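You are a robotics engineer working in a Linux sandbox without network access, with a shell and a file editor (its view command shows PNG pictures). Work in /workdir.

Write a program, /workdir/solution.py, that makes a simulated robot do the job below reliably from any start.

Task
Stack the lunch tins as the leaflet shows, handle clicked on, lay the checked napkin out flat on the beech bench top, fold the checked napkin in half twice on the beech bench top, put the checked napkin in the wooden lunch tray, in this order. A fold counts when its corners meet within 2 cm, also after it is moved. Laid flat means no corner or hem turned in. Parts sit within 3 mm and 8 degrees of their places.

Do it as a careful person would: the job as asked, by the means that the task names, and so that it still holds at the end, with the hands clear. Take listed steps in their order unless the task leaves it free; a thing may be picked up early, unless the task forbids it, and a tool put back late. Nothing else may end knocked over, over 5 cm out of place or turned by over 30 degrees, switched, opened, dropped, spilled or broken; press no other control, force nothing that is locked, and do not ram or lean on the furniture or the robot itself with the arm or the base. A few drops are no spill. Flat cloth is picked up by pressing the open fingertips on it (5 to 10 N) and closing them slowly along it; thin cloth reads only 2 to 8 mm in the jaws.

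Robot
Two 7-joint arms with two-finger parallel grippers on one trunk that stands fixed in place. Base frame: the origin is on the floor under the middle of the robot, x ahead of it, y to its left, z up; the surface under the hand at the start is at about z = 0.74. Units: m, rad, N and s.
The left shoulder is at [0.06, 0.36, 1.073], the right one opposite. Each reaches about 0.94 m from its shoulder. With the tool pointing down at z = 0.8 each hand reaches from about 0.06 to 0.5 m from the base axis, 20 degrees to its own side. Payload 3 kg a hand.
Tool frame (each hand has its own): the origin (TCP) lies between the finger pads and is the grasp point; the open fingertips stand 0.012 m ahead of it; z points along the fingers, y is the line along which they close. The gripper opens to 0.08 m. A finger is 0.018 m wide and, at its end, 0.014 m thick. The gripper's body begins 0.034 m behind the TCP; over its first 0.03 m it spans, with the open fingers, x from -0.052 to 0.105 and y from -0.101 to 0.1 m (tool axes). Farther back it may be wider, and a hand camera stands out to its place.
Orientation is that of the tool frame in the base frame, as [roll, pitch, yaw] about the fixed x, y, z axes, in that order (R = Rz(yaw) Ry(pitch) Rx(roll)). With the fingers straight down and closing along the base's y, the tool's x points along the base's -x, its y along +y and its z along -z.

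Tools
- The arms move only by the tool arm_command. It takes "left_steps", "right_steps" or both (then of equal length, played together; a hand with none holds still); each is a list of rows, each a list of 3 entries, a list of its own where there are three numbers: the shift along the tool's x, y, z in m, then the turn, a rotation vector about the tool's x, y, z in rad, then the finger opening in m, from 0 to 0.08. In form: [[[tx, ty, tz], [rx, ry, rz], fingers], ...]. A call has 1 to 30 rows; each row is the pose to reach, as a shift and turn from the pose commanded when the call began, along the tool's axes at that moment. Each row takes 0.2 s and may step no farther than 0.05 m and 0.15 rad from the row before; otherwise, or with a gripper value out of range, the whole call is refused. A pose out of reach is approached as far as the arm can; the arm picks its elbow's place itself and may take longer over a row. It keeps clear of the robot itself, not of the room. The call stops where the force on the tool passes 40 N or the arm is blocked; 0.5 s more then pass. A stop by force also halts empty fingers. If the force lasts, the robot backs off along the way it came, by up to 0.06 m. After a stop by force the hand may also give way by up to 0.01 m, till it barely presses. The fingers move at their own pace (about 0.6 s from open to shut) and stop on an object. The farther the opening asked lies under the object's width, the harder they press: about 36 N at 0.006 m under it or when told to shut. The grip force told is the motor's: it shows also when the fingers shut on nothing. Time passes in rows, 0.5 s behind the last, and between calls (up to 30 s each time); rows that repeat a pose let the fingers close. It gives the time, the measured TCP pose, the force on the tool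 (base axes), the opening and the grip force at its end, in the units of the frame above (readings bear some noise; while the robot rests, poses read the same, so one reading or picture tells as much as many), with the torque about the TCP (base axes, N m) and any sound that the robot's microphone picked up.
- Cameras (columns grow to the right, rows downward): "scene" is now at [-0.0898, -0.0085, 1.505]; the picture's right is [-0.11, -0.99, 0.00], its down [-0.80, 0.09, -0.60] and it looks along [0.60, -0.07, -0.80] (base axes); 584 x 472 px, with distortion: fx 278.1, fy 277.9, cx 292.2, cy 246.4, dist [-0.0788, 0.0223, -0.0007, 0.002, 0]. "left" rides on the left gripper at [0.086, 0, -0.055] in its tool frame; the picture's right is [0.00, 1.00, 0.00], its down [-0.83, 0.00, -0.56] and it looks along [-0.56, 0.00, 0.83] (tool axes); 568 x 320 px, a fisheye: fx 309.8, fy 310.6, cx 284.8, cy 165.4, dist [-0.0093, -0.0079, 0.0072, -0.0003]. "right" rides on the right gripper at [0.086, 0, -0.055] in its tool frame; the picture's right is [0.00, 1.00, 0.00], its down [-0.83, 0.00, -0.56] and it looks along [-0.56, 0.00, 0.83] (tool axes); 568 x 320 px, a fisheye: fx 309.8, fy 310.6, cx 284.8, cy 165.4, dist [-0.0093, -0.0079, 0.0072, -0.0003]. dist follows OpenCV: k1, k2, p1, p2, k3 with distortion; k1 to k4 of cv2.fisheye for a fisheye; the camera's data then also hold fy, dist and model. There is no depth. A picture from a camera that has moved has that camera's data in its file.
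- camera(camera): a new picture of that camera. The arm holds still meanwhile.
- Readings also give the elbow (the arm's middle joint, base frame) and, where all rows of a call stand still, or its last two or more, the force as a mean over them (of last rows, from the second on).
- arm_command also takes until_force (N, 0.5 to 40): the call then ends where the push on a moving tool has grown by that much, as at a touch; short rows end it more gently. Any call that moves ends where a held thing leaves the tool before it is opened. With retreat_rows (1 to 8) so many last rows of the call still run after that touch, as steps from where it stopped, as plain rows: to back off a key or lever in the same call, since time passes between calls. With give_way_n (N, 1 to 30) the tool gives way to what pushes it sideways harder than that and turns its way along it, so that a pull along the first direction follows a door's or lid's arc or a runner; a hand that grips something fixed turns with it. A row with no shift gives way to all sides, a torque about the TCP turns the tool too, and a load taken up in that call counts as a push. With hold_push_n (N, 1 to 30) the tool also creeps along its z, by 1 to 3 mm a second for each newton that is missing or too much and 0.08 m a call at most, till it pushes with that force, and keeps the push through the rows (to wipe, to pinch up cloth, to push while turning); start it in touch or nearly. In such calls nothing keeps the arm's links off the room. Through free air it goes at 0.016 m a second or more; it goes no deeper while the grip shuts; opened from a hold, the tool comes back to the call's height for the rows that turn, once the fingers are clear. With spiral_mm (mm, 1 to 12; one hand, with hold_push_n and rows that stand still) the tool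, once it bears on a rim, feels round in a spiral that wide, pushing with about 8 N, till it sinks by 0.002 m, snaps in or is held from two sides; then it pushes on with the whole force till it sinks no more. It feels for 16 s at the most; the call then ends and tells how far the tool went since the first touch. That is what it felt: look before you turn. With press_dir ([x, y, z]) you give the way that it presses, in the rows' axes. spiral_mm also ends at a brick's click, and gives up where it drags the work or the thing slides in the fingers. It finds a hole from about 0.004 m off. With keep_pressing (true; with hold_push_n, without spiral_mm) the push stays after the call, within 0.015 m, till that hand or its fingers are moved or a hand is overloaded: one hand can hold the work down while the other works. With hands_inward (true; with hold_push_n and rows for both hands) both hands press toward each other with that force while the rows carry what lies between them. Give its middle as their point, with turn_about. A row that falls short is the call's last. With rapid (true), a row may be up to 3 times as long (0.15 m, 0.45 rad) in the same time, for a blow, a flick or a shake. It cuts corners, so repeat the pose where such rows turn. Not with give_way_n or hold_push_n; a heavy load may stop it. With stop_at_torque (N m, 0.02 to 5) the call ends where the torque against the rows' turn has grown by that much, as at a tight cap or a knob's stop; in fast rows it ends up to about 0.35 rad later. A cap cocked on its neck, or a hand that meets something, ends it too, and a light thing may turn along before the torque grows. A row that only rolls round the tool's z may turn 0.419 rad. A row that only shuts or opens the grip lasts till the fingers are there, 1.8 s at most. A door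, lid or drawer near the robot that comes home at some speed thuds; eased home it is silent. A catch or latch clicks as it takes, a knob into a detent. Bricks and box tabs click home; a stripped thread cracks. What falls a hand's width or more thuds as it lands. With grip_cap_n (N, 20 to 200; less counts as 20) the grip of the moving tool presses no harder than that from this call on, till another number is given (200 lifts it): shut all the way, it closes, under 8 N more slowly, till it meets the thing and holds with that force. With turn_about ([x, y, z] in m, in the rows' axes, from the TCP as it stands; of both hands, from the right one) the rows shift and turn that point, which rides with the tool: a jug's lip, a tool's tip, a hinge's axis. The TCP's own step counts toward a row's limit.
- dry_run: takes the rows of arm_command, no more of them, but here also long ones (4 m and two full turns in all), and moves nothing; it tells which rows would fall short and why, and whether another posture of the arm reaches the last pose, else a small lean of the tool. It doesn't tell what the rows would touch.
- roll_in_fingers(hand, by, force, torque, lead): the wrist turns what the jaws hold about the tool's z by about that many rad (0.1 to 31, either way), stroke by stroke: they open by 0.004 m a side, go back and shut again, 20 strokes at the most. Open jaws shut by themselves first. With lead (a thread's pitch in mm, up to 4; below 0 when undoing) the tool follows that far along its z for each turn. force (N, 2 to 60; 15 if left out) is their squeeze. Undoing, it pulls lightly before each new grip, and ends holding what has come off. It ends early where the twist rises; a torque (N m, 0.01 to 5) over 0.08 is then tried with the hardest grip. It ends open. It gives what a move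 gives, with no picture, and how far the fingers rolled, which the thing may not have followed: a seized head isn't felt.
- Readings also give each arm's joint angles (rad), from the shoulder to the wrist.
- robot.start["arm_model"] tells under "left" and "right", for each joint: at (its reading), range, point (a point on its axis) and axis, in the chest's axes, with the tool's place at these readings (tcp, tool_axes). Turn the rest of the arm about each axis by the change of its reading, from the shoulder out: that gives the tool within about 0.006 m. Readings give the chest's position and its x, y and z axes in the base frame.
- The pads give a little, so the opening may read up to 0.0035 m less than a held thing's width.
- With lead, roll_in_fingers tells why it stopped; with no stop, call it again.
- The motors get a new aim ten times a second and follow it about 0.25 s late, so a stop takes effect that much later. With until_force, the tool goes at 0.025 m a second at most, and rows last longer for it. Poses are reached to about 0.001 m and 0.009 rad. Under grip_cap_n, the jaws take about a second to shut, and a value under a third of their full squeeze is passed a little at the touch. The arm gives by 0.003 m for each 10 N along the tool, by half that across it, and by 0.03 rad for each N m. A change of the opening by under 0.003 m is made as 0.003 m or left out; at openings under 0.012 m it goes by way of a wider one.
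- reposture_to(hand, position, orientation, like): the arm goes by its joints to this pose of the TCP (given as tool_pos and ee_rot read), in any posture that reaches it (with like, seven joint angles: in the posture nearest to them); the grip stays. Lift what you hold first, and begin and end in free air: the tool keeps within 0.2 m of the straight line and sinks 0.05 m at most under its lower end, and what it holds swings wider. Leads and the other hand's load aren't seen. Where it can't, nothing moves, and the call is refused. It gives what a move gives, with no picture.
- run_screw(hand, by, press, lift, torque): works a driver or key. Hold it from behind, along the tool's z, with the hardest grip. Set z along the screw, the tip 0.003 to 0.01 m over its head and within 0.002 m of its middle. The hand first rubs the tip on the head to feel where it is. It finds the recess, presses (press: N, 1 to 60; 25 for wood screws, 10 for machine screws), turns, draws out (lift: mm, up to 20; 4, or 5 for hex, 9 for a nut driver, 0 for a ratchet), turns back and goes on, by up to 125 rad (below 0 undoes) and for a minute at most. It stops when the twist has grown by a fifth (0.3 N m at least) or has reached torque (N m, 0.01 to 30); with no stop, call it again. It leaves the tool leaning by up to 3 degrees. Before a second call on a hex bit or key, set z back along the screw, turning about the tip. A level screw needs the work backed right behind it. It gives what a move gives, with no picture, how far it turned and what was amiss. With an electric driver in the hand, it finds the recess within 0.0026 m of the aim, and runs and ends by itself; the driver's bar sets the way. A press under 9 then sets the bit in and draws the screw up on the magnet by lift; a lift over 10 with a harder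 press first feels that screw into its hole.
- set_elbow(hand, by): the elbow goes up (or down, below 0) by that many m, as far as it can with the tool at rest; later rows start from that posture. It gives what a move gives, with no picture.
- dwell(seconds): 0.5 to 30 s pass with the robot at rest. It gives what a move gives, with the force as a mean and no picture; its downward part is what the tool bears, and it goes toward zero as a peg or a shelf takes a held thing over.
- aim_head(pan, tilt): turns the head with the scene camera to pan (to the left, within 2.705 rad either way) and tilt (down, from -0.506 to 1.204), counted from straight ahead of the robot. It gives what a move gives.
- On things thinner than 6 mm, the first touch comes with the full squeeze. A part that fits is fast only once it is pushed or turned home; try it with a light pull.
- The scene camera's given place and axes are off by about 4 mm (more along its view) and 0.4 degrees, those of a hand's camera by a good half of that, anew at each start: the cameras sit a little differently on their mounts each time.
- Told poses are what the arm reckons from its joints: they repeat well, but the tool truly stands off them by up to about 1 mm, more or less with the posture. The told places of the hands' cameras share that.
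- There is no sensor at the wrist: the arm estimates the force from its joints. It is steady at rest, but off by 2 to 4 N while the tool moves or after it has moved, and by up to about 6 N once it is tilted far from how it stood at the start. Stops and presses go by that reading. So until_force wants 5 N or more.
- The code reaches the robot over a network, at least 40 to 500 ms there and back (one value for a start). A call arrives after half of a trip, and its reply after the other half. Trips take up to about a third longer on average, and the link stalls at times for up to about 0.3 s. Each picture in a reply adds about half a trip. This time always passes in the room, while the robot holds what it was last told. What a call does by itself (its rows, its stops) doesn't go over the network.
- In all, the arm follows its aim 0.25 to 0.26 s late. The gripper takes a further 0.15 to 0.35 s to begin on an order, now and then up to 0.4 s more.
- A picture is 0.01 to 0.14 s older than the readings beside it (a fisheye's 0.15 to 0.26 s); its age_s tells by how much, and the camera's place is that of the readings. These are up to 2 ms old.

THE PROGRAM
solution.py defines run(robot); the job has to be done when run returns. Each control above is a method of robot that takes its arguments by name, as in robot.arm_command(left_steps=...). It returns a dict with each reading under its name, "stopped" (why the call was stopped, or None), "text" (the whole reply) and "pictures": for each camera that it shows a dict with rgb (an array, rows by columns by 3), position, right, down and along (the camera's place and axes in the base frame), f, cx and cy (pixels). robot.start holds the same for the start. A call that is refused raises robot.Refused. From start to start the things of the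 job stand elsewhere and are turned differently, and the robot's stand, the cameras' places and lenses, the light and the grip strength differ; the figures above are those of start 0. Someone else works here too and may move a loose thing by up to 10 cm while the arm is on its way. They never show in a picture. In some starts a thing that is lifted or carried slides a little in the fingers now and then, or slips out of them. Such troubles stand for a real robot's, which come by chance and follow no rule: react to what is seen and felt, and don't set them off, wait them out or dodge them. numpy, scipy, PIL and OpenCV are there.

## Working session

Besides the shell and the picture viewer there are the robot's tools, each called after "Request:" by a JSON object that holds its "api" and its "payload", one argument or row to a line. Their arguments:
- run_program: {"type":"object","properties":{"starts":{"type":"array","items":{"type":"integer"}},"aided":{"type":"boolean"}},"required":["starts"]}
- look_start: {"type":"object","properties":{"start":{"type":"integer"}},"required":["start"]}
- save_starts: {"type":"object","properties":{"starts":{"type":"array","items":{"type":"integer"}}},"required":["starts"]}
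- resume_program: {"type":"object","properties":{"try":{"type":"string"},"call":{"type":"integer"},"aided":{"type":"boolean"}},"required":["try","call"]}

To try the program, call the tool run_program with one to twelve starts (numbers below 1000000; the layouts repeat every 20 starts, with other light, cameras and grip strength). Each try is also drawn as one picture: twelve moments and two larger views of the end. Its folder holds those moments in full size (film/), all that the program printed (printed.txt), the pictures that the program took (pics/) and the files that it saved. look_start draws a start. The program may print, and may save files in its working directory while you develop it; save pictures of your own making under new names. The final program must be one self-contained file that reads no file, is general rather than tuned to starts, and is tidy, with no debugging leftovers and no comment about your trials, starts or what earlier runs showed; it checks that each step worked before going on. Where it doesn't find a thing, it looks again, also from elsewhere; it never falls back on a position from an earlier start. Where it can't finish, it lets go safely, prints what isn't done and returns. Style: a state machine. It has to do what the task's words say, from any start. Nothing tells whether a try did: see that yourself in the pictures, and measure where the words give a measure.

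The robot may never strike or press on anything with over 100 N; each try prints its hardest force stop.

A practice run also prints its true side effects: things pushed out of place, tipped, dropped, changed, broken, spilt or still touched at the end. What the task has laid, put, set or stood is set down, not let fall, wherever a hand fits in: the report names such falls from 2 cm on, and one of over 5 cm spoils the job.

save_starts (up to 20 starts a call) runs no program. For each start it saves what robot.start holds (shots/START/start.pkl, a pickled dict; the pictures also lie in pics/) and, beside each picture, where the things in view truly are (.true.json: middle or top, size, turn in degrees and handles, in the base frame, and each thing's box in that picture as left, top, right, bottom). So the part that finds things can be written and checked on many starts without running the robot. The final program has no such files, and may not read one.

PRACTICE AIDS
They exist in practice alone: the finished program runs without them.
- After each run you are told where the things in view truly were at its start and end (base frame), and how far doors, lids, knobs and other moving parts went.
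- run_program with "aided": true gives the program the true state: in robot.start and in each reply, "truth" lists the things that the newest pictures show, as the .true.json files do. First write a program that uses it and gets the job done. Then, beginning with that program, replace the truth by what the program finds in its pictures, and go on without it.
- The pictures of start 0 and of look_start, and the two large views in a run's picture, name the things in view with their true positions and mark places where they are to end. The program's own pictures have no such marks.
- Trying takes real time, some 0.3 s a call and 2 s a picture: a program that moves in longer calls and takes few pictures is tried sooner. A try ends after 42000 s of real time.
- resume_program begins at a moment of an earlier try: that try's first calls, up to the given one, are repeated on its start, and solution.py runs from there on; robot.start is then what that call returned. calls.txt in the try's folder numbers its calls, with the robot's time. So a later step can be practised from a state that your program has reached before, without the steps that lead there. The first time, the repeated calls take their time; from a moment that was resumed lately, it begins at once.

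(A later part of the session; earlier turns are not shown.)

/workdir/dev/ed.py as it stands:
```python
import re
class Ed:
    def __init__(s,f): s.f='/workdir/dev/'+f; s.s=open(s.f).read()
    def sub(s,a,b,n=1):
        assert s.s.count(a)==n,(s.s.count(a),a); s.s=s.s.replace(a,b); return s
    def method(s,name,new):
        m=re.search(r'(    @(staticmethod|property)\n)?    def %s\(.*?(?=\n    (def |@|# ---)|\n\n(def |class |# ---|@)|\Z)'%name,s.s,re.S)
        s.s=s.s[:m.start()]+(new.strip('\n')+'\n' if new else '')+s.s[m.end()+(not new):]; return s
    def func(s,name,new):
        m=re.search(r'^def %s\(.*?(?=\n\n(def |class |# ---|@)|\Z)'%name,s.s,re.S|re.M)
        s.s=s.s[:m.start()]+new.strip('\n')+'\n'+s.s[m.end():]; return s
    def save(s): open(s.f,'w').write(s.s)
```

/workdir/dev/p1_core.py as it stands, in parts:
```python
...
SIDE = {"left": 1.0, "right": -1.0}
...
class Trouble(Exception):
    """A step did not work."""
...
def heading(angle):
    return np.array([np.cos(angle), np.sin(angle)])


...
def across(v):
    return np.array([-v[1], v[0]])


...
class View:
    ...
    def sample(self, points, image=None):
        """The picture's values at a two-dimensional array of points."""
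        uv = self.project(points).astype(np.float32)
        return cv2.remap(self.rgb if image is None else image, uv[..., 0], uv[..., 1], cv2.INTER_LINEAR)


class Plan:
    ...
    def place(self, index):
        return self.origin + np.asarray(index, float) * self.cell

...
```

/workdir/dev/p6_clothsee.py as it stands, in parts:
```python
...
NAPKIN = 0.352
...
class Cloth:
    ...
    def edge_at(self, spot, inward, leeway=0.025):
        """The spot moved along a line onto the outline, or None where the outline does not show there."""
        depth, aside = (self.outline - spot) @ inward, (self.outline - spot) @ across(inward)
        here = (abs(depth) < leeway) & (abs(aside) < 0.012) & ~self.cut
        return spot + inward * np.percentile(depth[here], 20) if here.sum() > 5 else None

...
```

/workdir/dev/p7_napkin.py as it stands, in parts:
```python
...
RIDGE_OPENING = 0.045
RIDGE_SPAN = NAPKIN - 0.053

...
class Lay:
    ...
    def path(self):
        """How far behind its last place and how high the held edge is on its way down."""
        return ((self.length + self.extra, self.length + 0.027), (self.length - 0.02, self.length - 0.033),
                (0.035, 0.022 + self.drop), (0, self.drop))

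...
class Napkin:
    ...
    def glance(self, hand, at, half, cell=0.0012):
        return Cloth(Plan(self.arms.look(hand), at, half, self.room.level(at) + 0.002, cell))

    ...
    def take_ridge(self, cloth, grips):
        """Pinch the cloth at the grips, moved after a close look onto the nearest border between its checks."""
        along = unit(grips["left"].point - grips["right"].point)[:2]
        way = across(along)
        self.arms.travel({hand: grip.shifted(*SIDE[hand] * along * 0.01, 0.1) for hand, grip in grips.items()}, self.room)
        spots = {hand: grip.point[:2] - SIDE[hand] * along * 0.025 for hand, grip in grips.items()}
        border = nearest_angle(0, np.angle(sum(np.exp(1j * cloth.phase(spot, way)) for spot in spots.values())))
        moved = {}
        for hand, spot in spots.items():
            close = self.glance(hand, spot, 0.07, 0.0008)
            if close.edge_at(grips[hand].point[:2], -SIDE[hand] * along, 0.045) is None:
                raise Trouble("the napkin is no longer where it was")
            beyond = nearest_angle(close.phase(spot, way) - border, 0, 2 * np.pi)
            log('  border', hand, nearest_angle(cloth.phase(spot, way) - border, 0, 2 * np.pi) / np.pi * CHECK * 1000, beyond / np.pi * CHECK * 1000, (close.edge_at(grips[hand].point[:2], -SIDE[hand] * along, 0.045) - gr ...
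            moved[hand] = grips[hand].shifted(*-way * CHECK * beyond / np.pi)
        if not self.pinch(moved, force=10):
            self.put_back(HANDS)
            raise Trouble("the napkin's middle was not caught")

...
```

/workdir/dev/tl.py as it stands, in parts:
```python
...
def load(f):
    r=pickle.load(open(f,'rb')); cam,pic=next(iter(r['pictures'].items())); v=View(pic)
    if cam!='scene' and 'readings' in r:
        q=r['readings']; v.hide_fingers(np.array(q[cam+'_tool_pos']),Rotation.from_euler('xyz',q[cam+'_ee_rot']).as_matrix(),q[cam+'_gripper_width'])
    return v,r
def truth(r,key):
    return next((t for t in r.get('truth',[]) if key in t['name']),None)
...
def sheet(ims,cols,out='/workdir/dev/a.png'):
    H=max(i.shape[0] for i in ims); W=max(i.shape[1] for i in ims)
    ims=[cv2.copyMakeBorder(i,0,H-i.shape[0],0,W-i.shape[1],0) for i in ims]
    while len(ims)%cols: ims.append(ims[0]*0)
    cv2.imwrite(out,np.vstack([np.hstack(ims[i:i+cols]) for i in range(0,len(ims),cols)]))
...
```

```bash
cd /workdir/dev; cat > /tmp/e.py <<'E'
import sys; sys.path.insert(0,'/workdir/dev')
from ed import Ed
e=Ed('p7_napkin.py')
e.sub('RIDGE_SPAN = NAPKIN - 0.053','RIDGE_SPAN = NAPKIN - 0.056')
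e.sub('''            close = self.glance(hand, spot, 0.07, 0.0008)
            if close.edge_at(grips[hand].point[:2], -SIDE[hand] * along, 0.045) is None:
                raise Trouble("the napkin is no longer where it was")
''','''            close = self.glance(hand, grips[hand].point[:2], 0.09, 0.0008)
''')
e.sub(''', (close.edge_at(grips[hand].point[:2], -SIDE[hand] * along, 0.045) - grips[hand].point[:2]) @ along * SIDE[hand] * 1000)''',''', [round((p - grips[hand].point[:2]) @ along * SIDE[hand] * 1000) for p in [close.edge_at(grips[hand].point[:2], -SIDE[hand] * along, 0.045)] if p is not None])''')
e.save()
E
python3 /tmp/e.py; cat p4_partsee.py
```

```text
# ---------------------------------------------------------------- seeing the tins

RODS = np.array([[-0.056, 0.0, 0.0], [0.056, 0.0, 0.0]])
TIN_RADIUS = 0.048
ROD_TOP = 0.157


@dataclass(frozen=True)
class Frame:
    """Where a part is: the middle of its top, and its axes, with x through its holes or rods and z up."""
    point: np.ndarray
    axes: np.ndarray

    @property
    def yaw(self):
        return bearing(self.axes[:, 0])

    def place(self, points):
        return self.point + np.asarray(points) @ self.axes.T

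    def moved(self, shift, rotvec):
        return Frame(self.point + shift, turn(rotvec) @ self.axes)

    def carried(self, before, after):
        """Where it gets to when it is held while the hand goes from one pose to another."""
        swing = after.axes @ before.axes.T
        return Frame(after.point + swing @ (self.point - before.point), swing @ self.axes)


def upright(xy, z, yaw=0.0):
    return Frame(vec(xy, z), turn(UP * yaw))


def ring(centre, radius, width, height, count):
    """Rows of point, direction, width and height that describe a level ring with an edge on either side."""
    return np.array([vec(centre + radius * vec(heading(a), 0), across(heading(a)), 0, width, height)
                     for a in np.linspace(0, 2 * np.pi, count, endpoint=False)])


def bar(start, end, width, height, count):
    """The same for a straight piece."""
    return np.array([vec(p, unit(np.subtract(end, start)), width, height) for p in np.linspace(start, end, count)])


RIM = ring(-0.001 * UP, 0.0467, 0.0033, 0.0036, 90)
EYELETS = np.vstack([ring(rod - 0.0014 * UP, 0.0055, 0.0038, 0, 24) for rod in RODS])
TIN = np.vstack([RIM, EYELETS])
LID = ring(0, TIN_RADIUS, 0, 0, 90)
SOCKETS = np.vstack([ring(rod, 0.0046, 0.0048, 0, 24) for rod in RODS])
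HANDLE = np.vstack([SOCKETS, bar(RODS[0] * 0.8, RODS[1] * 0.8, 0.018, 0, 40)])
HANDLE_ON_SIDE = np.vstack([bar(RODS[0] * 0.8, RODS[1] * 0.8, 0.0145, 0, 40),
                            *(bar(rod + (0, -0.006, -0.009), rod + (0, 0.006, -0.009), 0.014, 0.014, 12) for rod in RODS)])
WALLS = np.vstack([bar(vec(0.1225 * way - 0.11 * across(way), 0), vec(0.1225 * way + 0.11 * across(way), 0), 0.005, 0, 30)
                   for way in map(heading, np.arange(4) * np.pi / 2)])
STANDING = 0.02, 0.02, 0.004, 1e-5, 1e-5, 0.2
HELD = 0.005, 0.005, 0.005, 0.05, 0.05, 0.05


def rods(rim_height):
    """The carrier's rods above the rim of its topmost tin."""
    top = UP * (ROD_TOP - rim_height)
    return np.vstack([piece for rod in RODS for piece in (bar(rod + 0.004 * UP, rod + top - 0.015 * UP, 0.0055, 0, 24),
                                                          bar(rod + top - 0.011 * UP, rod + top - 0.002 * UP, 0.0038, 0, 8))])


class Edges:
    """Fits the rings and bars of a part to the edges in a picture."""

    def __init__(self, view):
        self.view = view
        self.image = np.log(cv2.GaussianBlur(view.rgb.astype(np.float32), (0, 0), 0.6) + 20)

    def _profiles(self, shape, frame, offsets):
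        """The pieces in view, their normals in the picture, and how well both their edges show at offsets along those."""
        view = self.view
        points, ways = frame.place(shape[:, :3]), shape[:, 3:6] @ frame.axes.T
        sides = np.cross(ways, points - view.place)
        sides /= np.linalg.norm(sides, axis=1, keepdims=True)
        steep = (sides @ frame.axes[:, 2:]) ** 2
        sides *= np.sqrt(shape[:, 6:7] ** 2 * (1 - steep) + shape[:, 7:] ** 2 * steep) / 2
        normals = (view.project(points + 1e-4 * ways) - view.project(points))[:, ::-1] * (-1, 1)
        normals /= np.linalg.norm(normals, axis=1, keepdims=True)
        seen = view.sample(points[None], view.clear)[0] > 0.99
        strengths = []
        for edge in (points + sides, points - sides):
            ends = [np.float32(view.project(edge)[:, None] + (offsets[:, None] + d) * normals[:, None]) for d in (-0.6, 0.6)]
            a, b = (cv2.remap(self.image, uv, None, cv2.INTER_LINEAR, borderMode=cv2.BORDER_REPLICATE) for uv in ends)
            change = np.linalg.norm(a - b, axis=-1)
            strengths.append(change / (change + 0.25))
        return points[seen], normals[seen], np.mean(strengths, 0)[seen]

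    def strength(self, shape, frame, leeway=0.0):
        """How well the shape shows there, from 0 to 1, give or take a few pixels."""
        profiles = self._profiles(shape, frame, np.linspace(-leeway, leeway, 5))[2]
        return float(profiles.max(1).sum() / max(len(profiles), len(shape) / 4))

    def turned(self, shape, frame):
        """The frame turned about its z to where the shape shows best."""
        frames = [frame.moved(0, frame.axes[:, 2] * angle) for angle in np.radians(np.arange(-90, 90, 1.5))]
        return max(frames, key=lambda f: self.strength(shape, f, 1.0))

    def fit(self, shape, frame, doubt, reach=6.0):
        """The frame moved onto the edges nearby; doubt tells how far off its three shifts and three turns may be."""
        moved = np.zeros(6)
        for spread in np.geomspace(reach, 0.7, 14):
            offsets = np.linspace(-2.5, 2.5, 41) * spread
            points, normals, profiles = self._profiles(shape, frame, offsets)
            if not len(points):
                break
            odds = profiles ** 6 * np.exp(-0.5 * (offsets / spread) ** 2) + 1e-12
            misses = odds @ offsets / odds.sum(1)
            scatter = odds @ offsets ** 2 / odds.sum(1) - misses ** 2
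            weights = profiles.max(1) ** 2 / (scatter + 0.3 * spread ** 2 + misses ** 2)
            motions = [np.eye(3)[k] + 0 * points for k in range(3)] + [np.cross(e, points - frame.point) for e in np.eye(3)]
            slopes = np.array([((self.view.project(points + 1e-4 * m) - self.view.project(points)) * normals).sum(1) / 1e-4
                               for m in motions])
            prior = 1 / np.square(doubt)
            step = np.linalg.solve(slopes * weights @ slopes.T + np.diag(prior), slopes * weights @ misses - prior * moved)
            frame, moved = frame.moved(step[:3], step[3:]), moved + step
        return frame


def peaks(plan, score, least, apart, most):
    """The places where a score is highest in its neighbourhood, the best first."""
    tops = (score > least) & (score == ndimage.maximum_filter(score, round(2 * apart / plan.cell)))
    return plan.xy[tops][np.argsort(-score[tops])][:most]


def circle_kernel(plan, radius):
    steps = np.arange(-round(radius / plan.cell) - 1, round(radius / plan.cell) + 2)
    return np.uint8(abs(np.hypot(steps[:, None], steps) - radius / plan.cell) < 0.8)


def wall_colour(view, frame):
    """The colour of a tin's wall on the side of the camera."""
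    toward = bearing(view.place - frame.point)
    points = [[frame.point + vec(TIN_RADIUS * heading(toward + a), -down) for a in np.linspace(-0.7, 0.7, 12)]
              for down in (0.016, 0.022, 0.028)]
    redness, yellowness = (np.median(c) for c in chroma(view.sample(points).astype(float)))
    return "green" if redness < 0.15 else "red" if redness > 0.8 * yellowness + 0.15 else "yellow"


def find_rims(edges, near, half, z):
    """The dark rims of tins at about a height."""
    plan = Plan(edges.view, near, half, z, 0.0012)
    light = np.log(plan.rgb[..., 0] + 20)
    lines = np.minimum(cv2.morphologyEx(light, cv2.MORPH_BLACKHAT, np.ones((9, 9))), 0.5) * plan.seen
    kernel = circle_kernel(plan, 0.0467)
    score = cv2.filter2D(cv2.dilate(lines, np.ones((3, 3))), -1, kernel / kernel.sum(), borderType=cv2.BORDER_CONSTANT)
    rims = [edges.fit(RIM, upright(xy, z), STANDING, 4) for xy in peaks(plan, score, 0.27, 0.04, 6)]
    return [rim for rim in rims if edges.strength(RIM, rim) > 0.45]


def find_lids(edges, near, half, z, least):
    """White discs with a dark knob."""
    plan = Plan(edges.view, near, half, z + 0.014, 0.0012)
    light = cv2.GaussianBlur(np.log(plan.rgb[..., 2] + 20), (0, 0), 2)
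    score = (cv2.erode(light, circle_kernel(plan, 0.024)) - light) * plan.seen
    lids = [edges.fit(LID, upright(xy, z), STANDING, 10) for xy in peaks(plan, score, 0.45, 0.04, 3)]
    return sorted((lid for lid in lids if edges.strength(LID, lid) > least), key=lambda lid: -edges.strength(LID, lid))


def find_handles(edges, near, half, z):
    """Dark red bars of the handle's size with bright ends, each with how clearly it shows."""
    plan = Plan(edges.view, near, half, z - 0.002, 0.0015)
    image, size = np.log(plan.rgb + 20), len(plan.rgb)
    brightest, redness = cv2.dilate(image[..., 2], np.ones((7, 7))), chroma(plan.rgb)[0]
    score, yaws = np.zeros((2, size, size), np.float32)
    for yaw in np.radians(np.arange(0, 180, 3)):
        warp = cv2.getRotationMatrix2D(((size - 1) / 2,) * 2, -np.degrees(yaw), 1)
        turned = cv2.warpAffine(image, warp, (size, size), borderMode=cv2.BORDER_REPLICATE)
        down, along = (np.linalg.norm(np.diff(turned, axis=k, append=0), axis=-1) for k in (0, 1))
        sides = cv2.blur(cv2.dilate(along / (along + 0.25), np.ones((1, 3))), (1, 56))
        ends = cv2.blur(cv2.dilate(down / (down + 0.25), np.ones((5, 1))), (7, 1))
        flanks = np.maximum(*(np.minimum(np.roll(sides, k, 1), np.roll(sides, -k, 1)) for k in (5, 6)))
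        both = flanks - 0.5 * sides + 0.5 * np.minimum(np.roll(ends, 33, 0), np.roll(ends, -33, 0))
        both = cv2.warpAffine(np.float32(both), warp, (size, size), flags=cv2.WARP_INVERSE_MAP)
        yaws[both > score], score = yaw, np.maximum(score, both)
    handles = []
    for xy in peaks(plan, score * plan.seen, 0.25, 0.02, 12):
        fits = [(shape, edges.fit(shape, upright(xy, z, plan.at(yaws, xy[None])[0]), STANDING, 4))
                for shape in (HANDLE, HANDLE_ON_SIDE)]
        strength, handle = max(((edges.strength(*fit), fit[1]) for fit in fits), key=lambda entry: entry[0])
        ends, between = handle.place(RODS)[:, :2], np.linspace(*handle.place(RODS * 0.7)[:, :2], 10)
        if (strength > 0.4 and plan.at(redness, between).min() > 0.05
                and np.median(plan.at(image[..., 2], between)) < plan.at(brightest, ends).min() - 0.25):
            handles.append((strength, handle))
    return handles


def shows_holes(view, handle):
    """Whether the handle lies with its sockets upward."""
    rings = handle.place(SOCKETS[:, :3]).reshape(2, -1, 3)
    holes = rings + 0.85 * (handle.place(RODS)[:, None] - rings)
    ring_light, hole_light = (view.sample(points)[..., 2] + 20.0 for points in (rings, holes))
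    return (np.percentile(ring_light, 20, axis=1) / hole_light.mean(1)).max() > 1.3


def find_tray(view, near, half):
    """The tray round a place, fitted to the top of its walls, or None."""
    plan = Plan(view, near, half + 1.6 * TRAY_HALF, TRAY_TOP, 0.004)
    redness, yellowness = chroma(cv2.GaussianBlur(plan.rgb, (0, 0), 0.8))
    wood = np.percentile(redness[plan.seen & (yellowness > 0.2)], 25) if (plan.seen & (yellowness > 0.2)).any() else 0
    square = find_square(plan, np.clip(redness - wood, 0, 0.25) * plan.seen * (yellowness > 0.2), TRAY_HALF)
    if not square:
        return None
    edges = Edges(view)
    frame = edges.fit(WALLS, upright(square.centre, TRAY_TOP, square.yaw), STANDING, 8)
    log('  tray', frame.point, np.degrees(frame.yaw), edges.strength(WALLS, frame))
    return Square(frame.point[:2], frame.yaw, TRAY_HALF) if edges.strength(WALLS, frame) > 0.3 else None
```

```bash
cd /workdir/dev; cat p5_tins.py
```

```text
# ---------------------------------------------------------------- stacking the tins

CARRY_Z = 0.97
GENTLY = 0.06
ROLL, ROLL_AT = 1, 0.021


@dataclass(frozen=True)
class Part:
    """How a part looks and is held; its frame is foot above the board when it lies there, and level when stacked."""
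    name: str
    shape: np.ndarray
    foot: float
    level: float
    hold: tuple
    opening: float
    thickness: float


GREEN = Part("green", TIN, 0.04, 0.04, (0, 0.0467, -0.007), 0.026, 0.0036)
YELLOW = replace(GREEN, name="yellow", foot=0.045, level=0.08)
RED = replace(YELLOW, name="red", level=0.12)
COVER = Part("lid", LID, 0.009, 0.123, (0, 0, 0.018), 0.04, 0.017)
GRIP = Part("handle", HANDLE, 0.016, 0.162, (0, 0, -0.001), 0.045, 0.017)
PARTS = GREEN, YELLOW, RED, COVER, GRIP


class Tins:
    """Builds the stack on the carrier with the left hand."""

    def __init__(self, arms, room):
        self.arms, self.room = arms, room
        self.furniture = room.posts
        self.top = 0
        self.base = None
        self.camera_error = np.zeros(3)
        self.rough = {}
        self.misses = []
        self.carrying = None

    # ------------------------------------------------------------ looking

    def fly(self, pose):
        """Up to a safe height, across and down."""
        ends = self.arms.pose["left"], pose
        high = [self.outward(p.at_height(max(p.point[2], CARRY_Z))) for p in ends]
        self.arms.go("left", ends[0].shifted(z=0.05 * (ends[0].point[2] < 0.9)), *high, pose)

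    @staticmethod
    def outward(pose):
        """The pose moved away from the shoulder as far as the arm needs to be at ease."""
        way = (pose.point - SHOULDER["left"])[:2]
        return pose.shifted(*unit(way) * max(0.34 - np.linalg.norm(way), 0))

    def look_from(self, pose):
        self.fly(self.outward(pose.but(opening=OPEN)))
        return Edges(self.arms.look("left"))

    def find(self, edges, part, near, half, stacked=False):
        """A part that lies loose, or on top of the stack, round a place; tins go by colour unless the place is narrow."""
        z = BOARD_Z + (part.level if stacked else part.foot)
        if part is COVER:
            found = find_lids(edges, near, half + 0.03, z, 0.26 if half < 0.05 else 0.42)
        elif part is GRIP:
            levels = [(z, -1, 0.005)] + [(z - 0.011, -0.02, 1)] * (not stacked)
            found = [(strength, frame) for level, least, most in levels
                     for strength, frame in find_handles(edges, near, half + 0.07, level)
                     if stacked or least < self.room.board.gap(frame.point[:2]) < most]
            found = [frame for _, frame in sorted(found, key=lambda entry: -entry[0])]
        else:
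            found = [rim for rim in find_rims(edges, near, half + 0.06, z)
                     if half < 0.05 or wall_colour(edges.view, rim) == part.name]
        others = self.furniture if stacked else self.room.posts
        found = [frame for frame in found if dist(frame.point[:2], near) < half and abs(frame.point[2] - z) < 0.021
                 and frame.point[0] > self.room.near
                 and np.linalg.norm(others[:, :2] - frame.point[:2], axis=1).min(initial=1) > 0.03]
        if not found:
            return None
        frame = min(found, key=lambda frame: sum(dist(frame.point, miss) < 0.02 for miss in self.misses))
        if part is GRIP or part is COVER and not stacked:
            return frame
        marks = rods(part.level) if stacked else EYELETS
        unmoved = stacked and self.base and dist(frame.point[:2], self.base.point[:2]) < 0.005
        frame = Frame(frame.point, self.base.axes) if unmoved else edges.turned(marks, frame)
        return edges.fit(np.vstack([LID if part is COVER else RIM, marks]), frame, STANDING, 3)

    def search(self, parts, stacked=False):
        """Look over the board from one side after another till one of the parts shows."""
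        board = self.room.board.centre
        for yaw, back in ((-1.57, 0.19), (-2.6, 0.1), (-0.4, 0.1), (-1.57, 0.05)):
            edges = self.look_from(Pose(vec(board - heading(yaw) * back + (0.03, 0), 1.07), yaw))
            self.rough = {part.name: self.find(edges, part, board, 0.38) for part in PARTS[self.top + 1:]}
            for part in parts:
                frame = self.find(edges, part, board, 0.38, True) if stacked else self.rough.pop(part.name)
                if frame:
                    return frame
        raise Trouble(f"the {parts[-1].name} part is not to be seen")

    def survey(self):
        """Find the stack and see how far it has grown, with the camera turned as it is when a part is put on."""
        tops = range(min(self.top + 1, len(PARTS) - 1) if self.base else 0, -1, -1)
        for attempt in range(4):
            place = self.base if self.base and not attempt else self.search([PARTS[k] for k in tops], True)
            yaw = nearest_angle(place.yaw, -np.pi / 2)
            edges = self.look_from(self.grip(RED, place, yaw).at_height(max(0.96, BOARD_Z + PARTS[tops[0]].level + 0.07)))
            for top in tops:
                frame = self.find(edges, PARTS[top], place.point[:2], 0.03, True)
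                if frame:
                    self.top, self.base = top, frame.moved(-UP * PARTS[top].level, np.zeros(3))
                    posts = [vec(end[:2], 0.008, BOARD_Z + ROD_TOP + 0.005) for end in self.base.place(RODS)]
                    posts.append(vec(frame.point[:2], TIN_RADIUS, BOARD_Z + PARTS[top].level + 0.003))
                    self.room.posts = np.vstack([self.furniture, *posts])
                    log('  survey', top, self.base.point * 1000, np.degrees(self.base.yaw))
                    return
        raise Trouble("the stack is not to be seen")

    def locate(self, part):
        """A loose part as seen from close by, and the edges in that picture."""
        for _ in range(4):
            rough = self.rough.pop(part.name, None) or self.search([part])
            over = self.easiest_grip(part, rough)
            edges = self.look_from(over.at_height(0.9 if self.room.clearance(over.at_height(0.9)) > 0.03 else 0.94))
            frame = self.find(edges, part, rough.point[:2], 0.03)
            if frame:
                log('  located', part.name, frame.point * 1000, np.degrees(frame.yaw), np.degrees(over.yaw))
                return frame, edges
            self.misses.append(rough.point)
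        raise Trouble(f"the {part.name} part does not stay in view")

    def in_hand(self, edges, part):
        """The held part's frame, or None if it has slid or turned too far; a held tin also shows the camera's error."""
        shape, expected = part.shape, self.in_jaws(part)
        if part is not GRIP:
            foot = ring(-(0.002 if part is COVER else 0.0395) * UP, TIN_RADIUS, 0, 0, 120)
            eye = (edges.view.place - expected.point) @ expected.axes
            shape = np.vstack([shape, foot[foot[:, :2] @ eye[:2] > TIN_RADIUS ** 2]])
        starts = [expected.moved(expected.axes @ (self.camera_error + (x, 0, z)), np.zeros(3))
                  for x, z in ((0, 0), (-0.004, 0), (0.004, 0), (0, -0.004), (0, 0.004))]
        if part is COVER:
            held = edges.fit(shape, starts[0], (0.003, 0.003, 0.001, 0.003, 0.003, 1e-5))
            log('  held', (held.point - starts[0].point) * 1000, edges.strength(shape, held))
            return held if edges.strength(shape, held) > 0.19 else None
        held = max((edges.fit(shape, start, HELD, 10) for start in starts), key=lambda frame: edges.strength(shape, frame))
        holes = (SOCKETS if part is GRIP else EYELETS)[:24]
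        log('  held', np.round((held.point - starts[0].point) * 1000, 1), np.round(np.degrees(Rotation.from_matrix(held.axes @ expected.axes.T).as_rotvec()), 1), edges.strength(shape, held), edges.strength(holes, held, 1.5))
        if min(edges.strength(shape, held), edges.strength(holes, held, 1.5)) < 0.42 or held.axes[2, 2] < np.cos(0.1):
            return None
        self.camera_error = (held.point - expected.point) @ expected.axes * (0, 1, 1)
        return held

    def stack_stands_below(self, edges, part, held):
        """Whether the stack still shows in its place behind the held part."""
        half = (0.064, 0.011, 0) if part is GRIP else (0.05, 0.05, 0)
        rim = ring(0, 1, 0, 0, 24)[:, :3] * half
        edges.view.hide(held.place(np.vstack([rim, rim - UP * part.foot])))
        top = PARTS[self.top]
        shape = np.vstack([LID if top is COVER else RIM, rods(top.level)])
        expected = self.base.moved(UP * top.level, np.zeros(3))
        seen = edges.fit(shape, expected, (0.02, 0.02, 1e-5, 1e-5, 1e-5, 0.02), 4)
        log('  below', (seen.point - expected.point) * 1000, edges.strength(shape, seen))
        return edges.strength(shape, seen) > 0.28 and dist(seen.point, expected.point) < 0.004

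    # ------------------------------------------------------------ moving parts

    @staticmethod
    def grip(part, frame, yaw):
        """The pose in which the hand holds a part."""
        return Pose(upright(frame.point[:2], frame.point[2], yaw).place(part.hold), yaw, part.opening)

    def grip_margin(self, grip, tins=()):
        """How far a hand stays from its limits, from the stack, and its outer finger from other tins."""
        return min(self.room.clearance(grip) - 0.01, self.room.ease({"left": grip}) + 0.06,
                   *(dist(grip.point[:2], tin.point[:2]) - TIN_RADIUS - 0.026 for tin in tins), 1)

    def easiest_grip(self, part, frame, tins=()):
        """In line with the part's holes where there is room for that."""
        yaw = nearest_angle(frame.yaw, -np.pi / 2)
        yaws = yaw + np.pi * np.array([0, 1, -1])
        if part is COVER:
            yaws = -np.pi / 2 + np.array([0, -0.6, -1.2, -1.6, 0.6, 1.2, 2, 3])
        elif part is not GRIP:
            yaws = np.hstack([yaws + twist for twist in (0, -0.5, 0.5, -0.9, 0.9)])
        return best((self.grip(part, frame, yaw) for yaw in yaws), lambda grip: self.grip_margin(grip, tins), 0.003)[0]

    def holds(self, part):
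        return self.arms.pose["left"].opening == 0 and abs(self.arms.width("left") - part.thickness) < 0.0015 + 0.15 * part.thickness

    def lower(self, pose, z, force=7, speed=0.05):
        """Down till the hand meets something; gives the height where it did, or that of the end of the way."""
        self.arms.play(self.arms.rows({"left": [pose.at_height(z)]}, speed), until_force=force)
        return self.arms.measured("left").point[2]

    def let_go(self, part):
        pose = self.arms.pose["left"].but(opening=part.thickness + 0.016)
        self.arms.play({"left": [pose] * 3})
        self.carrying = None
        self.arms.go("left", pose.shifted(z=0.015), pose.shifted(z=0.05))

    def pick(self, part, frame, grip):
        """Take a part; tells whether the jaws have it."""
        arms = self.arms
        grip = grip.at_height(BOARD_Z + part.foot + part.hold[2])
        arms.go("left", grip.at_height(arms.pose["left"].point[2]))
        arms.go("left", grip.shifted(z=0.024), speed=GENTLY)
        on_bench = self.room.board.gap(frame.point[:2]) > -0.04 and (part is GRIP or frame.point[2] < BOARD_Z + part.foot - 0.006)
        z = self.lower(grip, grip.point[2] - (BOARD_Z - BENCH_Z) * on_bench, 8, 0.017 if part is GRIP else 0.05)
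        if z > grip.point[2] + 0.004:
            arms.go("left", grip.shifted(z=0.05))
            return False
        grip = grip.at_height(z + 0.0025 * bool(arms.reading["stopped"]))
        arms.play({"left": [grip, grip.but(opening=0.0)]}, grip_cap_n=60)
        log('  jaws', arms.width("left"), z)
        if not self.holds(part):
            self.let_go(part)
            return False
        self.carrying = part, nearest_angle(grip.yaw - frame.yaw, 0)
        return True

    def in_jaws(self, part):
        """Where a part is if it sits in the jaws as it should."""
        pose = self.arms.measured("left")
        axes = pose.axes * (-1, 1, -1)
        return Frame(pose.point - axes @ part.hold, axes)

    def set_down(self):
        """Put what the hand has on the freest place of the board, turned so that it is easy to take."""
        part, twist = self.carrying
        if self.holds(part):
            board, way = self.room.board, heading(self.room.board.yaw)
            others = [frame for frame in (self.base, *self.rough.values()) if frame]
            places = [upright(board.centre + way * a + across(way) * b, BOARD_Z + part.foot, -np.pi / 2)
                      for a, b in product(np.linspace(-0.09, 0.09, 7), repeat=2)]
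            yaws = (-2.7, -2.7) if part is COVER else (twist - np.pi / 2, -np.pi / 2)
            place = max(places, key=lambda place: min(
                *(self.grip_margin(self.grip(part, place, yaw)) for yaw in yaws),
                *(dist(place.point[:2], other.point[:2]) - 0.125 for other in others)))
            grip = self.grip(part, place, yaws[0]).but(opening=0.0)
            self.fly(grip.at_height(CARRY_Z))
            self.lower(grip, grip.point[2] - 0.015, 8)
            self.rough[part.name] = self.in_jaws(part)
        self.let_go(part)

    def roll_handle(self):
        """Tip the handle that was just set down over by a quarter turn, with one fingertip pressed on its top."""
        arms = self.arms
        way = across(heading(arms.pose["left"].yaw)) * ROLL
        start = arms.pose["left"].but(opening=0.04).shifted(*-way * ROLL_AT).at_height(BOARD_Z + 0.018 + FINGERTIP)
        arms.go("left", start.at_height(arms.pose["left"].point[2]), start.shifted(z=0.02), start.shifted(z=0.002), ease=4)
        start = arms.pose["left"]
        arms.play({"left": [start] * 4 + [start.shifted(*way * by) for by in np.linspace(0.002, 0.022, 11)]}, hold_push_n=7)
        log('  rolled', arms.pose["left"].point[2] - BOARD_Z - FINGERTIP, arms.force("left"))
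        arms.go("left", arms.pose["left"].shifted(*way * 0.008, 0.01), arms.pose["left"].shifted(*way * 0.012, 0.05), speed=GENTLY)

    def over_seat(self, part, held):
        """The pose of the hand that puts the held part upright on its seat."""
        pose = self.arms.measured("left")
        twist = nearest_angle(self.base.yaw, -np.pi / 2) - pose.yaw
        if part is not COVER:
            twist = nearest_angle(self.base.yaw - held.yaw, twist)
        goal = pose.but(yaw=pose.yaw + twist, lean=(0.0, 0.0), opening=0.0)
        goal = goal.but(lean=np.cross(held.carried(pose, goal).axes[:, 2], UP)[:2])
        return goal.shifted(*self.base.point + UP * part.level - held.carried(pose, goal).point)

    def press_home(self, part):
        """Press the lid or the handle in, feeling round for the seat where it stays high; tells whether it went home."""
        arms = self.arms
        for attempt in range(3):
            high = self.in_jaws(part).point[2] > BOARD_Z + part.level + 0.005
            options = {"spiral_mm": 3} if high or attempt == 2 else {}
            arms.play({"left": [arms.pose["left"]] * 8}, hold_push_n=30, **options)
            log('  press', arms.heard[:6], self.in_jaws(part).point[2] - BOARD_Z - part.level, arms.force("left"), [l for l in arms.reading["text"].split('\n') if 'piral' in l or 'felt' in l or 'touch' in l] if options else '')
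            if "snap" in arms.heard or part is COVER and self.in_jaws(part).point[2] < BOARD_Z + part.level + 0.001:
                return True
        return False

    def put_on(self, part):
        """Bring the held part over the stack, see how it sits in the jaws, and lower it; tells whether it went home."""
        arms = self.arms
        clear = ROD_TOP + 0.012 + part.foot - part.level
        self.fly(self.over_seat(part, self.in_jaws(part)).shifted(z=clear))
        for _ in range(3):
            edges = Edges(arms.look("left"))
            held = self.holds(part) and self.in_hand(edges, part)
            if not held or not self.stack_stands_below(edges, part, held):
                return False
            seat = self.over_seat(part, held)
            entry = seat.shifted(z=0.02 if part is COVER else max(ROD_TOP + 0.02 - part.level, 0.02))
            arms.go("left", seat.shifted(z=clear), entry, entry, speed=GENTLY)
            arms.heard = ""
            z = self.lower(seat, seat.point[2] - 0.008)
            log('  down', (z - seat.point[2]) * 1000, self.in_jaws(part).point[2] - BOARD_Z - part.level)
            if arms.reading["stopped"] and z < seat.point[2] + (0.017 if part is GRIP else 0.007) and self.holds(part):
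                if part.shape is TIN or self.press_home(part) or part is COVER:
                    self.let_go(part)
                    return True
            arms.go("left", arms.pose["left"].at_height(seat.point[2] + clear), speed=GENTLY)
        return False

    def add(self):
        """One try at putting the next part on the stack; one that lies badly for it is first laid out better."""
        part = PARTS[self.top + 1]
        frame, edges = self.locate(part)
        tins = [rim for rim in find_rims(edges, frame.point[:2], 0.17, BOARD_Z + RED.foot) if dist(rim.point, frame.point) > 0.05]
        if not self.pick(part, frame, self.easiest_grip(part, frame, tins)):
            self.misses.append(frame.point)
        elif part is GRIP and not shows_holes(edges.view, frame):
            self.set_down()
            self.roll_handle()
        elif part.shape is TIN and abs(self.carrying[1]) > 0.1 or not self.put_on(part):
            self.set_down()
```

```bash
cd /workdir; for s in 4 44 24 64; do echo "== $s"; sed -n '/located handle/,$p' runs/028_start$s/log.txt | sed -e 's/^ *//' | cut -c1-130 | head -34; grep variant runs/028_start$s/log.txt; done; cat dev/x_all.py | head -40
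```

```text
== 4
located handle [676.097, 393.0037, 754.8875] 89.861 -91.4789
handle [675, 388, 749] 89/90
[18 t=49.7] stopped in row 11 (left hand): the force on the tool changed by as much as was asked; the 
jaws 0.0147 0.7642
[21 t=63.4] stopped in row 20 (left hand): the force on the tool changed by as much as was asked; the 
rolled 0.0105 [-0.6, 0.3, 1.0]
## stack_tins 73.3
survey 0 [452.8541, 216.1116, 748.564] 89.7052
located handle [591.0731, 246.7032, 767.283] 97.3876 -82.9083
handle [591, 243, 760] 97/180
jaws 0.0172 0.7672
held [0.2, 2.7, 1.1] [1.0, -1.7, 0.4] 0.3301 0.4623
[40 t=111.1] stopped in row 21 (left hand): the force on the tool changed by as much as was asked; the 
## stack_tins 113.9
survey 0 [452.9027, 216.1016, 748.5875] 89.6803
located handle [586.6052, 249.9354, 770.1595] 89.6038 -89.4981
handle [586, 245, 765] 90/172
jaws 0.0181 0.7669
held [-0.6, 2.1, 4.5] [0.9, -0.3, 0.5] 0.4383 0.494
below [0.4468, 0.0348, 0.0] 0.5619
[56 t=144.2] stopped in row 2 (left hand): the force on the tool changed by as much as was asked; the c
down 18.4158 0.0105
held [-0.1, 0.2, -0.9] [0.7, -0.2, -0.2] 0.4618 0.4905
below [0.5237, 0.0193, 0.0001] 0.5237
[60 t=147.8] stopped in row 2 (left hand): the force on the tool changed by as much as was asked; the c
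down 15.3832 0.0083
[61 t=157.5] stopped in row 8 (left hand): it sank and bears again, or is held from two sides; the comm
press  0.0002 [-0.4, 0.0, 1.3] ['the left tool went since the first touch: [0.0, 0.0019, -0.0077]']
== 44
located handle [677.5686, 387.0266, 755.4108] 89.343 -91.655
handle [675, 389, 749] 89/90
[14 t=36.9] stopped in row 10 (left hand): the force on the tool changed by as much as was asked; the 
jaws 0.015 0.7643
[16 t=40.4] stopped in row 4 (left hand): the held thing left the tool; the commanded pose is now the 
TROUBLE stopped in row 4 (left hand): the held thing left the tool; the commanded pose is now the measured o []
## stack_tins 42.9
survey 0 [426.8517, 156.8231, 748.4299] -90.2205
located handle [681.5902, 389.9526, 753.7146] 110.1563 -70.3967
handle [680, 392, 749] 110/90
[27 t=64.9] stopped in row 11 (left hand): the force on the tool changed by as much as was asked; the 
jaws 0.015 0.764
[30 t=77.5] stopped in row 18 (left hand): the force on the tool changed by as much as was asked; the 
[33 t=81.3] stopped in row 4 (left hand): the force on the tool passed its limit at 67 N (the readings
TROUBLE stopped in row 4 (left hand): the force on the tool passed its limit at 67 N (the readings are from  []
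## stack_tins 81.3
survey 0 [426.4909, 156.3672, 748.1251] -89.8942
located handle [474.8944, 244.1529, 765.0197] 97.9923 -83.0258
handle [474, 245, 760] 98/180
jaws 0.0174 0.7671
held [1.9, 3.3, 0.1] [1.2, 0.6, -0.1] 0.3578 0.5038
[47 t=119.9] stopped in row 18 (left hand): the force on the tool changed by as much as was asked; the 
## stack_tins 122.4
survey 0 [426.7611, 156.1391, 748.366] -90.134
located handle [478.7984, 239.3952, 761.4733] 98.7879 96.5451
handle [480, 239, 761] 98/90
[57 t=147.4] stopped in row 8 (left hand): the force on the tool passed its limit at 44 N (the readings
TROUBLE stopped in row 8 (left hand): the force on the tool passed its limit at 44 N (the readings are from  []
## stack_tins 147.4
survey 0 [426.7434, 156.0168, 748.2468] -90.2195
== 24
located handle [673.9174, 392.459, 756.0956] 89.6096 -91.8325
handle [675, 388, 749] 89/90
[14 t=41.7] stopped in row 11 (left hand): the force on the tool changed by as much as was asked; the 
jaws 0.0149 0.7639
[17 t=56.0] stopped in row 21 (left hand): the force on the tool changed by as much as was asked; the 
rolled 0.0115 [1.6, 0.0, 1.3]
## stack_tins 65.8
survey 0 [424.1548, 160.6931, 750.7941] -90.3951
located handle [480.2161, 236.1778, 764.2538] 91.0767 -90.4835
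handle [482, 236, 761] 90/90
jaws 0.0152 0.7677
[34 t=101.8] stopped in row 22 (left hand): the force on the tool changed by as much as was asked; the 
rolled 0.0135 [0.5, 0.1, 1.1]
## stack_tins 111.8
survey 0 [424.1423, 160.1593, 751.4422] -90.402
located handle [472.4908, 242.4458, 768.4345] 90.183 -90.6361
handle [473, 239, 760] 90/0
jaws 0.0172 0.7668
held [-0.5, 0.8, 1.9] [0.0, 0.2, -0.0] 0.4873 0.6629
below [-0.8128, -0.2478, 0.0] 0.5633
[53 t=140.0] stopped in row 3 (left hand): the force on the tool changed by as much as was asked; the c
down 0.7647 -0.0017
press  snap
-0.0032 [-6.0, 5.1, 28.9] 
survey 0 [425.2346, 159.7746, 753.1738] -90.6587
green [426, 156, 831] -90/0 handle [426, 156, 905] 89/0
== 64
located handle [675.6414, 391.9467, 754.048] 89.3646 -91.3827
handle [675, 389, 749] 89/90
[14 t=40.5] stopped in row 11 (left hand): the force on the tool changed by as much as was asked; the 
jaws 0.0147 0.7646
[17 t=55.1] stopped in row 21 (left hand): the force on the tool changed by as much as was asked; the 
rolled 0.0055 [0.0, -0.1, 0.5]
## stack_tins 65.6
survey 0 [419.7695, 157.075, 745.4312] -89.9185
located handle [460.8592, 246.7251, 764.744] 92.9633 -88.3498
handle [461, 243, 760] 93/0
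jaws 0.0171 0.7676
held [-0.1, 1.2, -3.4] [0.6, -0.2, -0.2] 0.4542 0.6024
below [0.3315, 0.2386, -0.0] 0.5739
[36 t=97.7] stopped in row 3 (left hand): the force on the tool changed by as much as was asked; the c
down 4.2195 0.0011
press  snap -0.0 [-6.9, 5.8, 29.6] 
survey 0 [421.0539, 155.1509, 750.1017] -90.1022
green [421, 152, 831] -90/0 handle [421, 152, 905] 90/0
class TNapkin(Napkin):
    spy=0
    def press(s,grips,inward=None,force=8):
        super().press(grips,inward,force)
        if s.spy and 'left' in grips: s.pinched()
    def pinched(s): s.arms.look('scene')
    def hoist(s,lay):
        super().hoist(lay)
        if s.spy:
            s.arms.look('scene')
            if lay.length<0.15: s.hung()
    def hung(s):
        if s.spy==1: s.arms.look('left'); s.arms.look('right'); s.spy=2
class NapJob(Job):
    def stack_tins(s):
        s.tins.survey(); s.robot.cloth=1; s.done=1; s.napkin=TNapkin(s.arms,s.room); return 'park_tray'
    def flatten(s):
        s.napkin.spy=0; r=super().flatten(); s.napkin.spy=1; return r
    def fold_twice(s):
        super().fold_twice()
        for f in (0,0,1) if K&1 else (0,1,0):
            log('REHANG',f); s.napkin.even_out(f)
        return 'fetch_tray'
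    def fill_tray(s):
        s.napkin.put_in_tray(K//2%2); raise Quit()
STARTS=[0,1,2,3,5,6,8,10,11,12,16,17]
def run(robot):
    global K,STAGGER,HEM_MARGIN,RIDGE2,RIDGE2_FORCE
    K=STARTS.index(START%20); LIMIT[0]=400
    STAGGER,HEM_MARGIN,RIDGE2,RIDGE2_FORCE=[(0,.025,.06,8),(0.005,.006,.05,8),(0,.016,.05,5)][K%3]
    log('variant',STAGGER,HEM_MARGIN,RIDGE2,RIDGE2_FORCE)
    try: NapJob(Spy(robot)).run()
    except Quit: pass
```

```bash
cd /workdir; for s in 4 44 24 64; do ls runs/028_start$s/*.pkl | xargs -n1 basename | tr '\n' ' '; echo; done; for s in 14 5 10; do echo "== $s"; cat runs/027_start$s/log.txt | sed -e 's/^ *//' | cut -c1-110 | tail -14; done
```

```text
003_run.pkl 005_search.pkl 007_survey.pkl 009_search.pkl 011_survey.pkl 013_search.pkl 015_locate.pkl 028_survey.pkl 030_search.pkl 032_locate.pkl 038_put_on.pkl 044_survey.pkl 046_search.pkl 048_locate.pkl 054_put_on.pkl 058_put_on.pkl 
003_run.pkl 005_search.pkl 007_survey.pkl 009_search.pkl 011_locate.pkl 020_survey.pkl 022_search.pkl 024_locate.pkl 035_survey.pkl 037_search.pkl 039_locate.pkl 045_put_on.pkl 051_survey.pkl 053_search.pkl 055_locate.pkl 059_survey.pkl 
003_run.pkl 005_search.pkl 007_survey.pkl 009_search.pkl 011_locate.pkl 024_survey.pkl 026_search.pkl 028_locate.pkl 041_survey.pkl 043_search.pkl 045_locate.pkl 051_put_on.pkl 058_survey.pkl 
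003_run.pkl 005_search.pkl 007_survey.pkl 009_search.pkl 011_locate.pkl 024_survey.pkl 026_search.pkl 028_locate.pkl 034_put_on.pkl 041_survey.pkl 
== 14
[84 t=195.7] stopped in row 3 (left hand): the force on the tool changed by as much as was asked; the c
down -1.6273 -0.0012
press  -0.0014 [-5.5, 3.1, 29.3] 
## stack_tins 202.5
survey 3 [429.7192, 255.3717, 749.83] -92.2942
located handle [656.8334, 322.6196, 765.6716] 103.7598 -76.2224
[94 t=216.3] stopped in row 3 (left hand): the force on the tool changed by as much as was asked; the c
jaws 0.0174 0.7644
held [-0.3, -1.0, 2.5] [0.1, 0.6, 0.4] 0.4881 0.6846
below [-0.7227, 0.3747, -0.0005] 0.5337
[99 t=226.4] stopped in row 2 (left hand): the force on the tool changed by as much as was asked; the c
down 12.7094 0.0112
held [-0.1, -0.3, -0.4] [0.2, 0.4, 0.6] 0.4947 0.6856
below [-0.7748, 0.4136, -0.0004] 0.5427
== 5
jaws 0.0174 0.7641
[57 t=109.8] stopped in row 6 (left hand): the held thing left the tool; the commanded pose is now the 
TROUBLE stopped in row 6 (left hand): the held thing left the tool; the commanded pose is now the measured o [
## stack_tins 112.9
survey 3 [425.7207, 210.0987, 749.7287] -89.8228
located handle [780.6407, 454.65, 758.7521] 105.86 -73.5295
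jaws 0.0154 0.7556
[79 t=166.2] stopped in row 22 (left hand): the force on the tool changed by as much as was asked; the 
[83 t=172.0] stopped in row 2 (left hand): the force on the tool changed by as much as was asked; the c
## stack_tins 175.4
survey 3 [425.471, 210.3636, 749.758] -89.9096
TROUBLE the handle part does not stay in view []
## stack_tins 215.8
survey 3 [425.0574, 210.2733, 749.9945] -89.8033
== 10
survey 0 [339.7803, 276.4536, 750.3482] -87.325
located yellow [324.0767, 401.8633, 795.6271] 62.9748 -65.4104
[90 t=174.4] stopped in row 2 (left hand): the force on the tool changed by as much as was asked; the c
## stack_tins 175.2
survey 0 [339.5886, 276.7722, 750.059] -87.5603
located yellow [323.2859, 401.1806, 795.3394] 63.296 -88.2083
[100 t=191.2] stopped in row 2 (left hand): the force on the tool changed by as much as was asked; the c
## stack_tins 192.2
survey 0 [339.8758, 277.0501, 749.0588] -87.0979
located yellow [323.0653, 401.8779, 795.8362] 63.3486 -88.0547
jaws 0.0036 0.7903
[113 t=221.9] stopped in row 20 (left hand): the force on the tool changed by as much as was asked; the 
## stack_tins 225.8
survey 0 [339.7177, 276.3603, 749.5486] -87.2117
```

```bash
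cd /workdir/dev; cat > t_h6.py <<'E'
from tl import *
fs=['028_start24/045_locate','028_start64/028_locate','028_start4/032_locate','028_start4/048_locate','028_start44/039_locate','028_start24/011_locate','028_start24/028_locate','028_start44/055_locate','028_start24/051_put_on','028_start64/034_put_on','028_start4/038_put_on','028_start4/054_put_on']
ims=[]
for f in fs:
    v,r=load('../runs/%s.pkl'%f); t=truth(r,'handle') if 0 else [t for t in r['truth'] if 'handle' in t['name'] and 'urn' not in t['name']][0]
    c=np.array(t['centre']); z=c[2]+0.007
    a=np.radians(t['yaw']); u=heading(a); u*=np.sign(u@(c[:2]-v.place[:2]))
    s,w=np.mgrid[-0.016:0.016:0.0002,-0.075:0.075:0.0002]
    P=np.dstack([c[:2]+w[...,None]*u+s[...,None]*across(u),np.full(s.shape,z)])
    im=np.ascontiguousarray(v.sample(P)[...,::-1]); cv2.putText(im,f[9:],(200,14),0,.5,(0,255,0)); ims.append(im)
sheet(ims,2)
E
python3 t_h6.py
```

```text
(no output)
```

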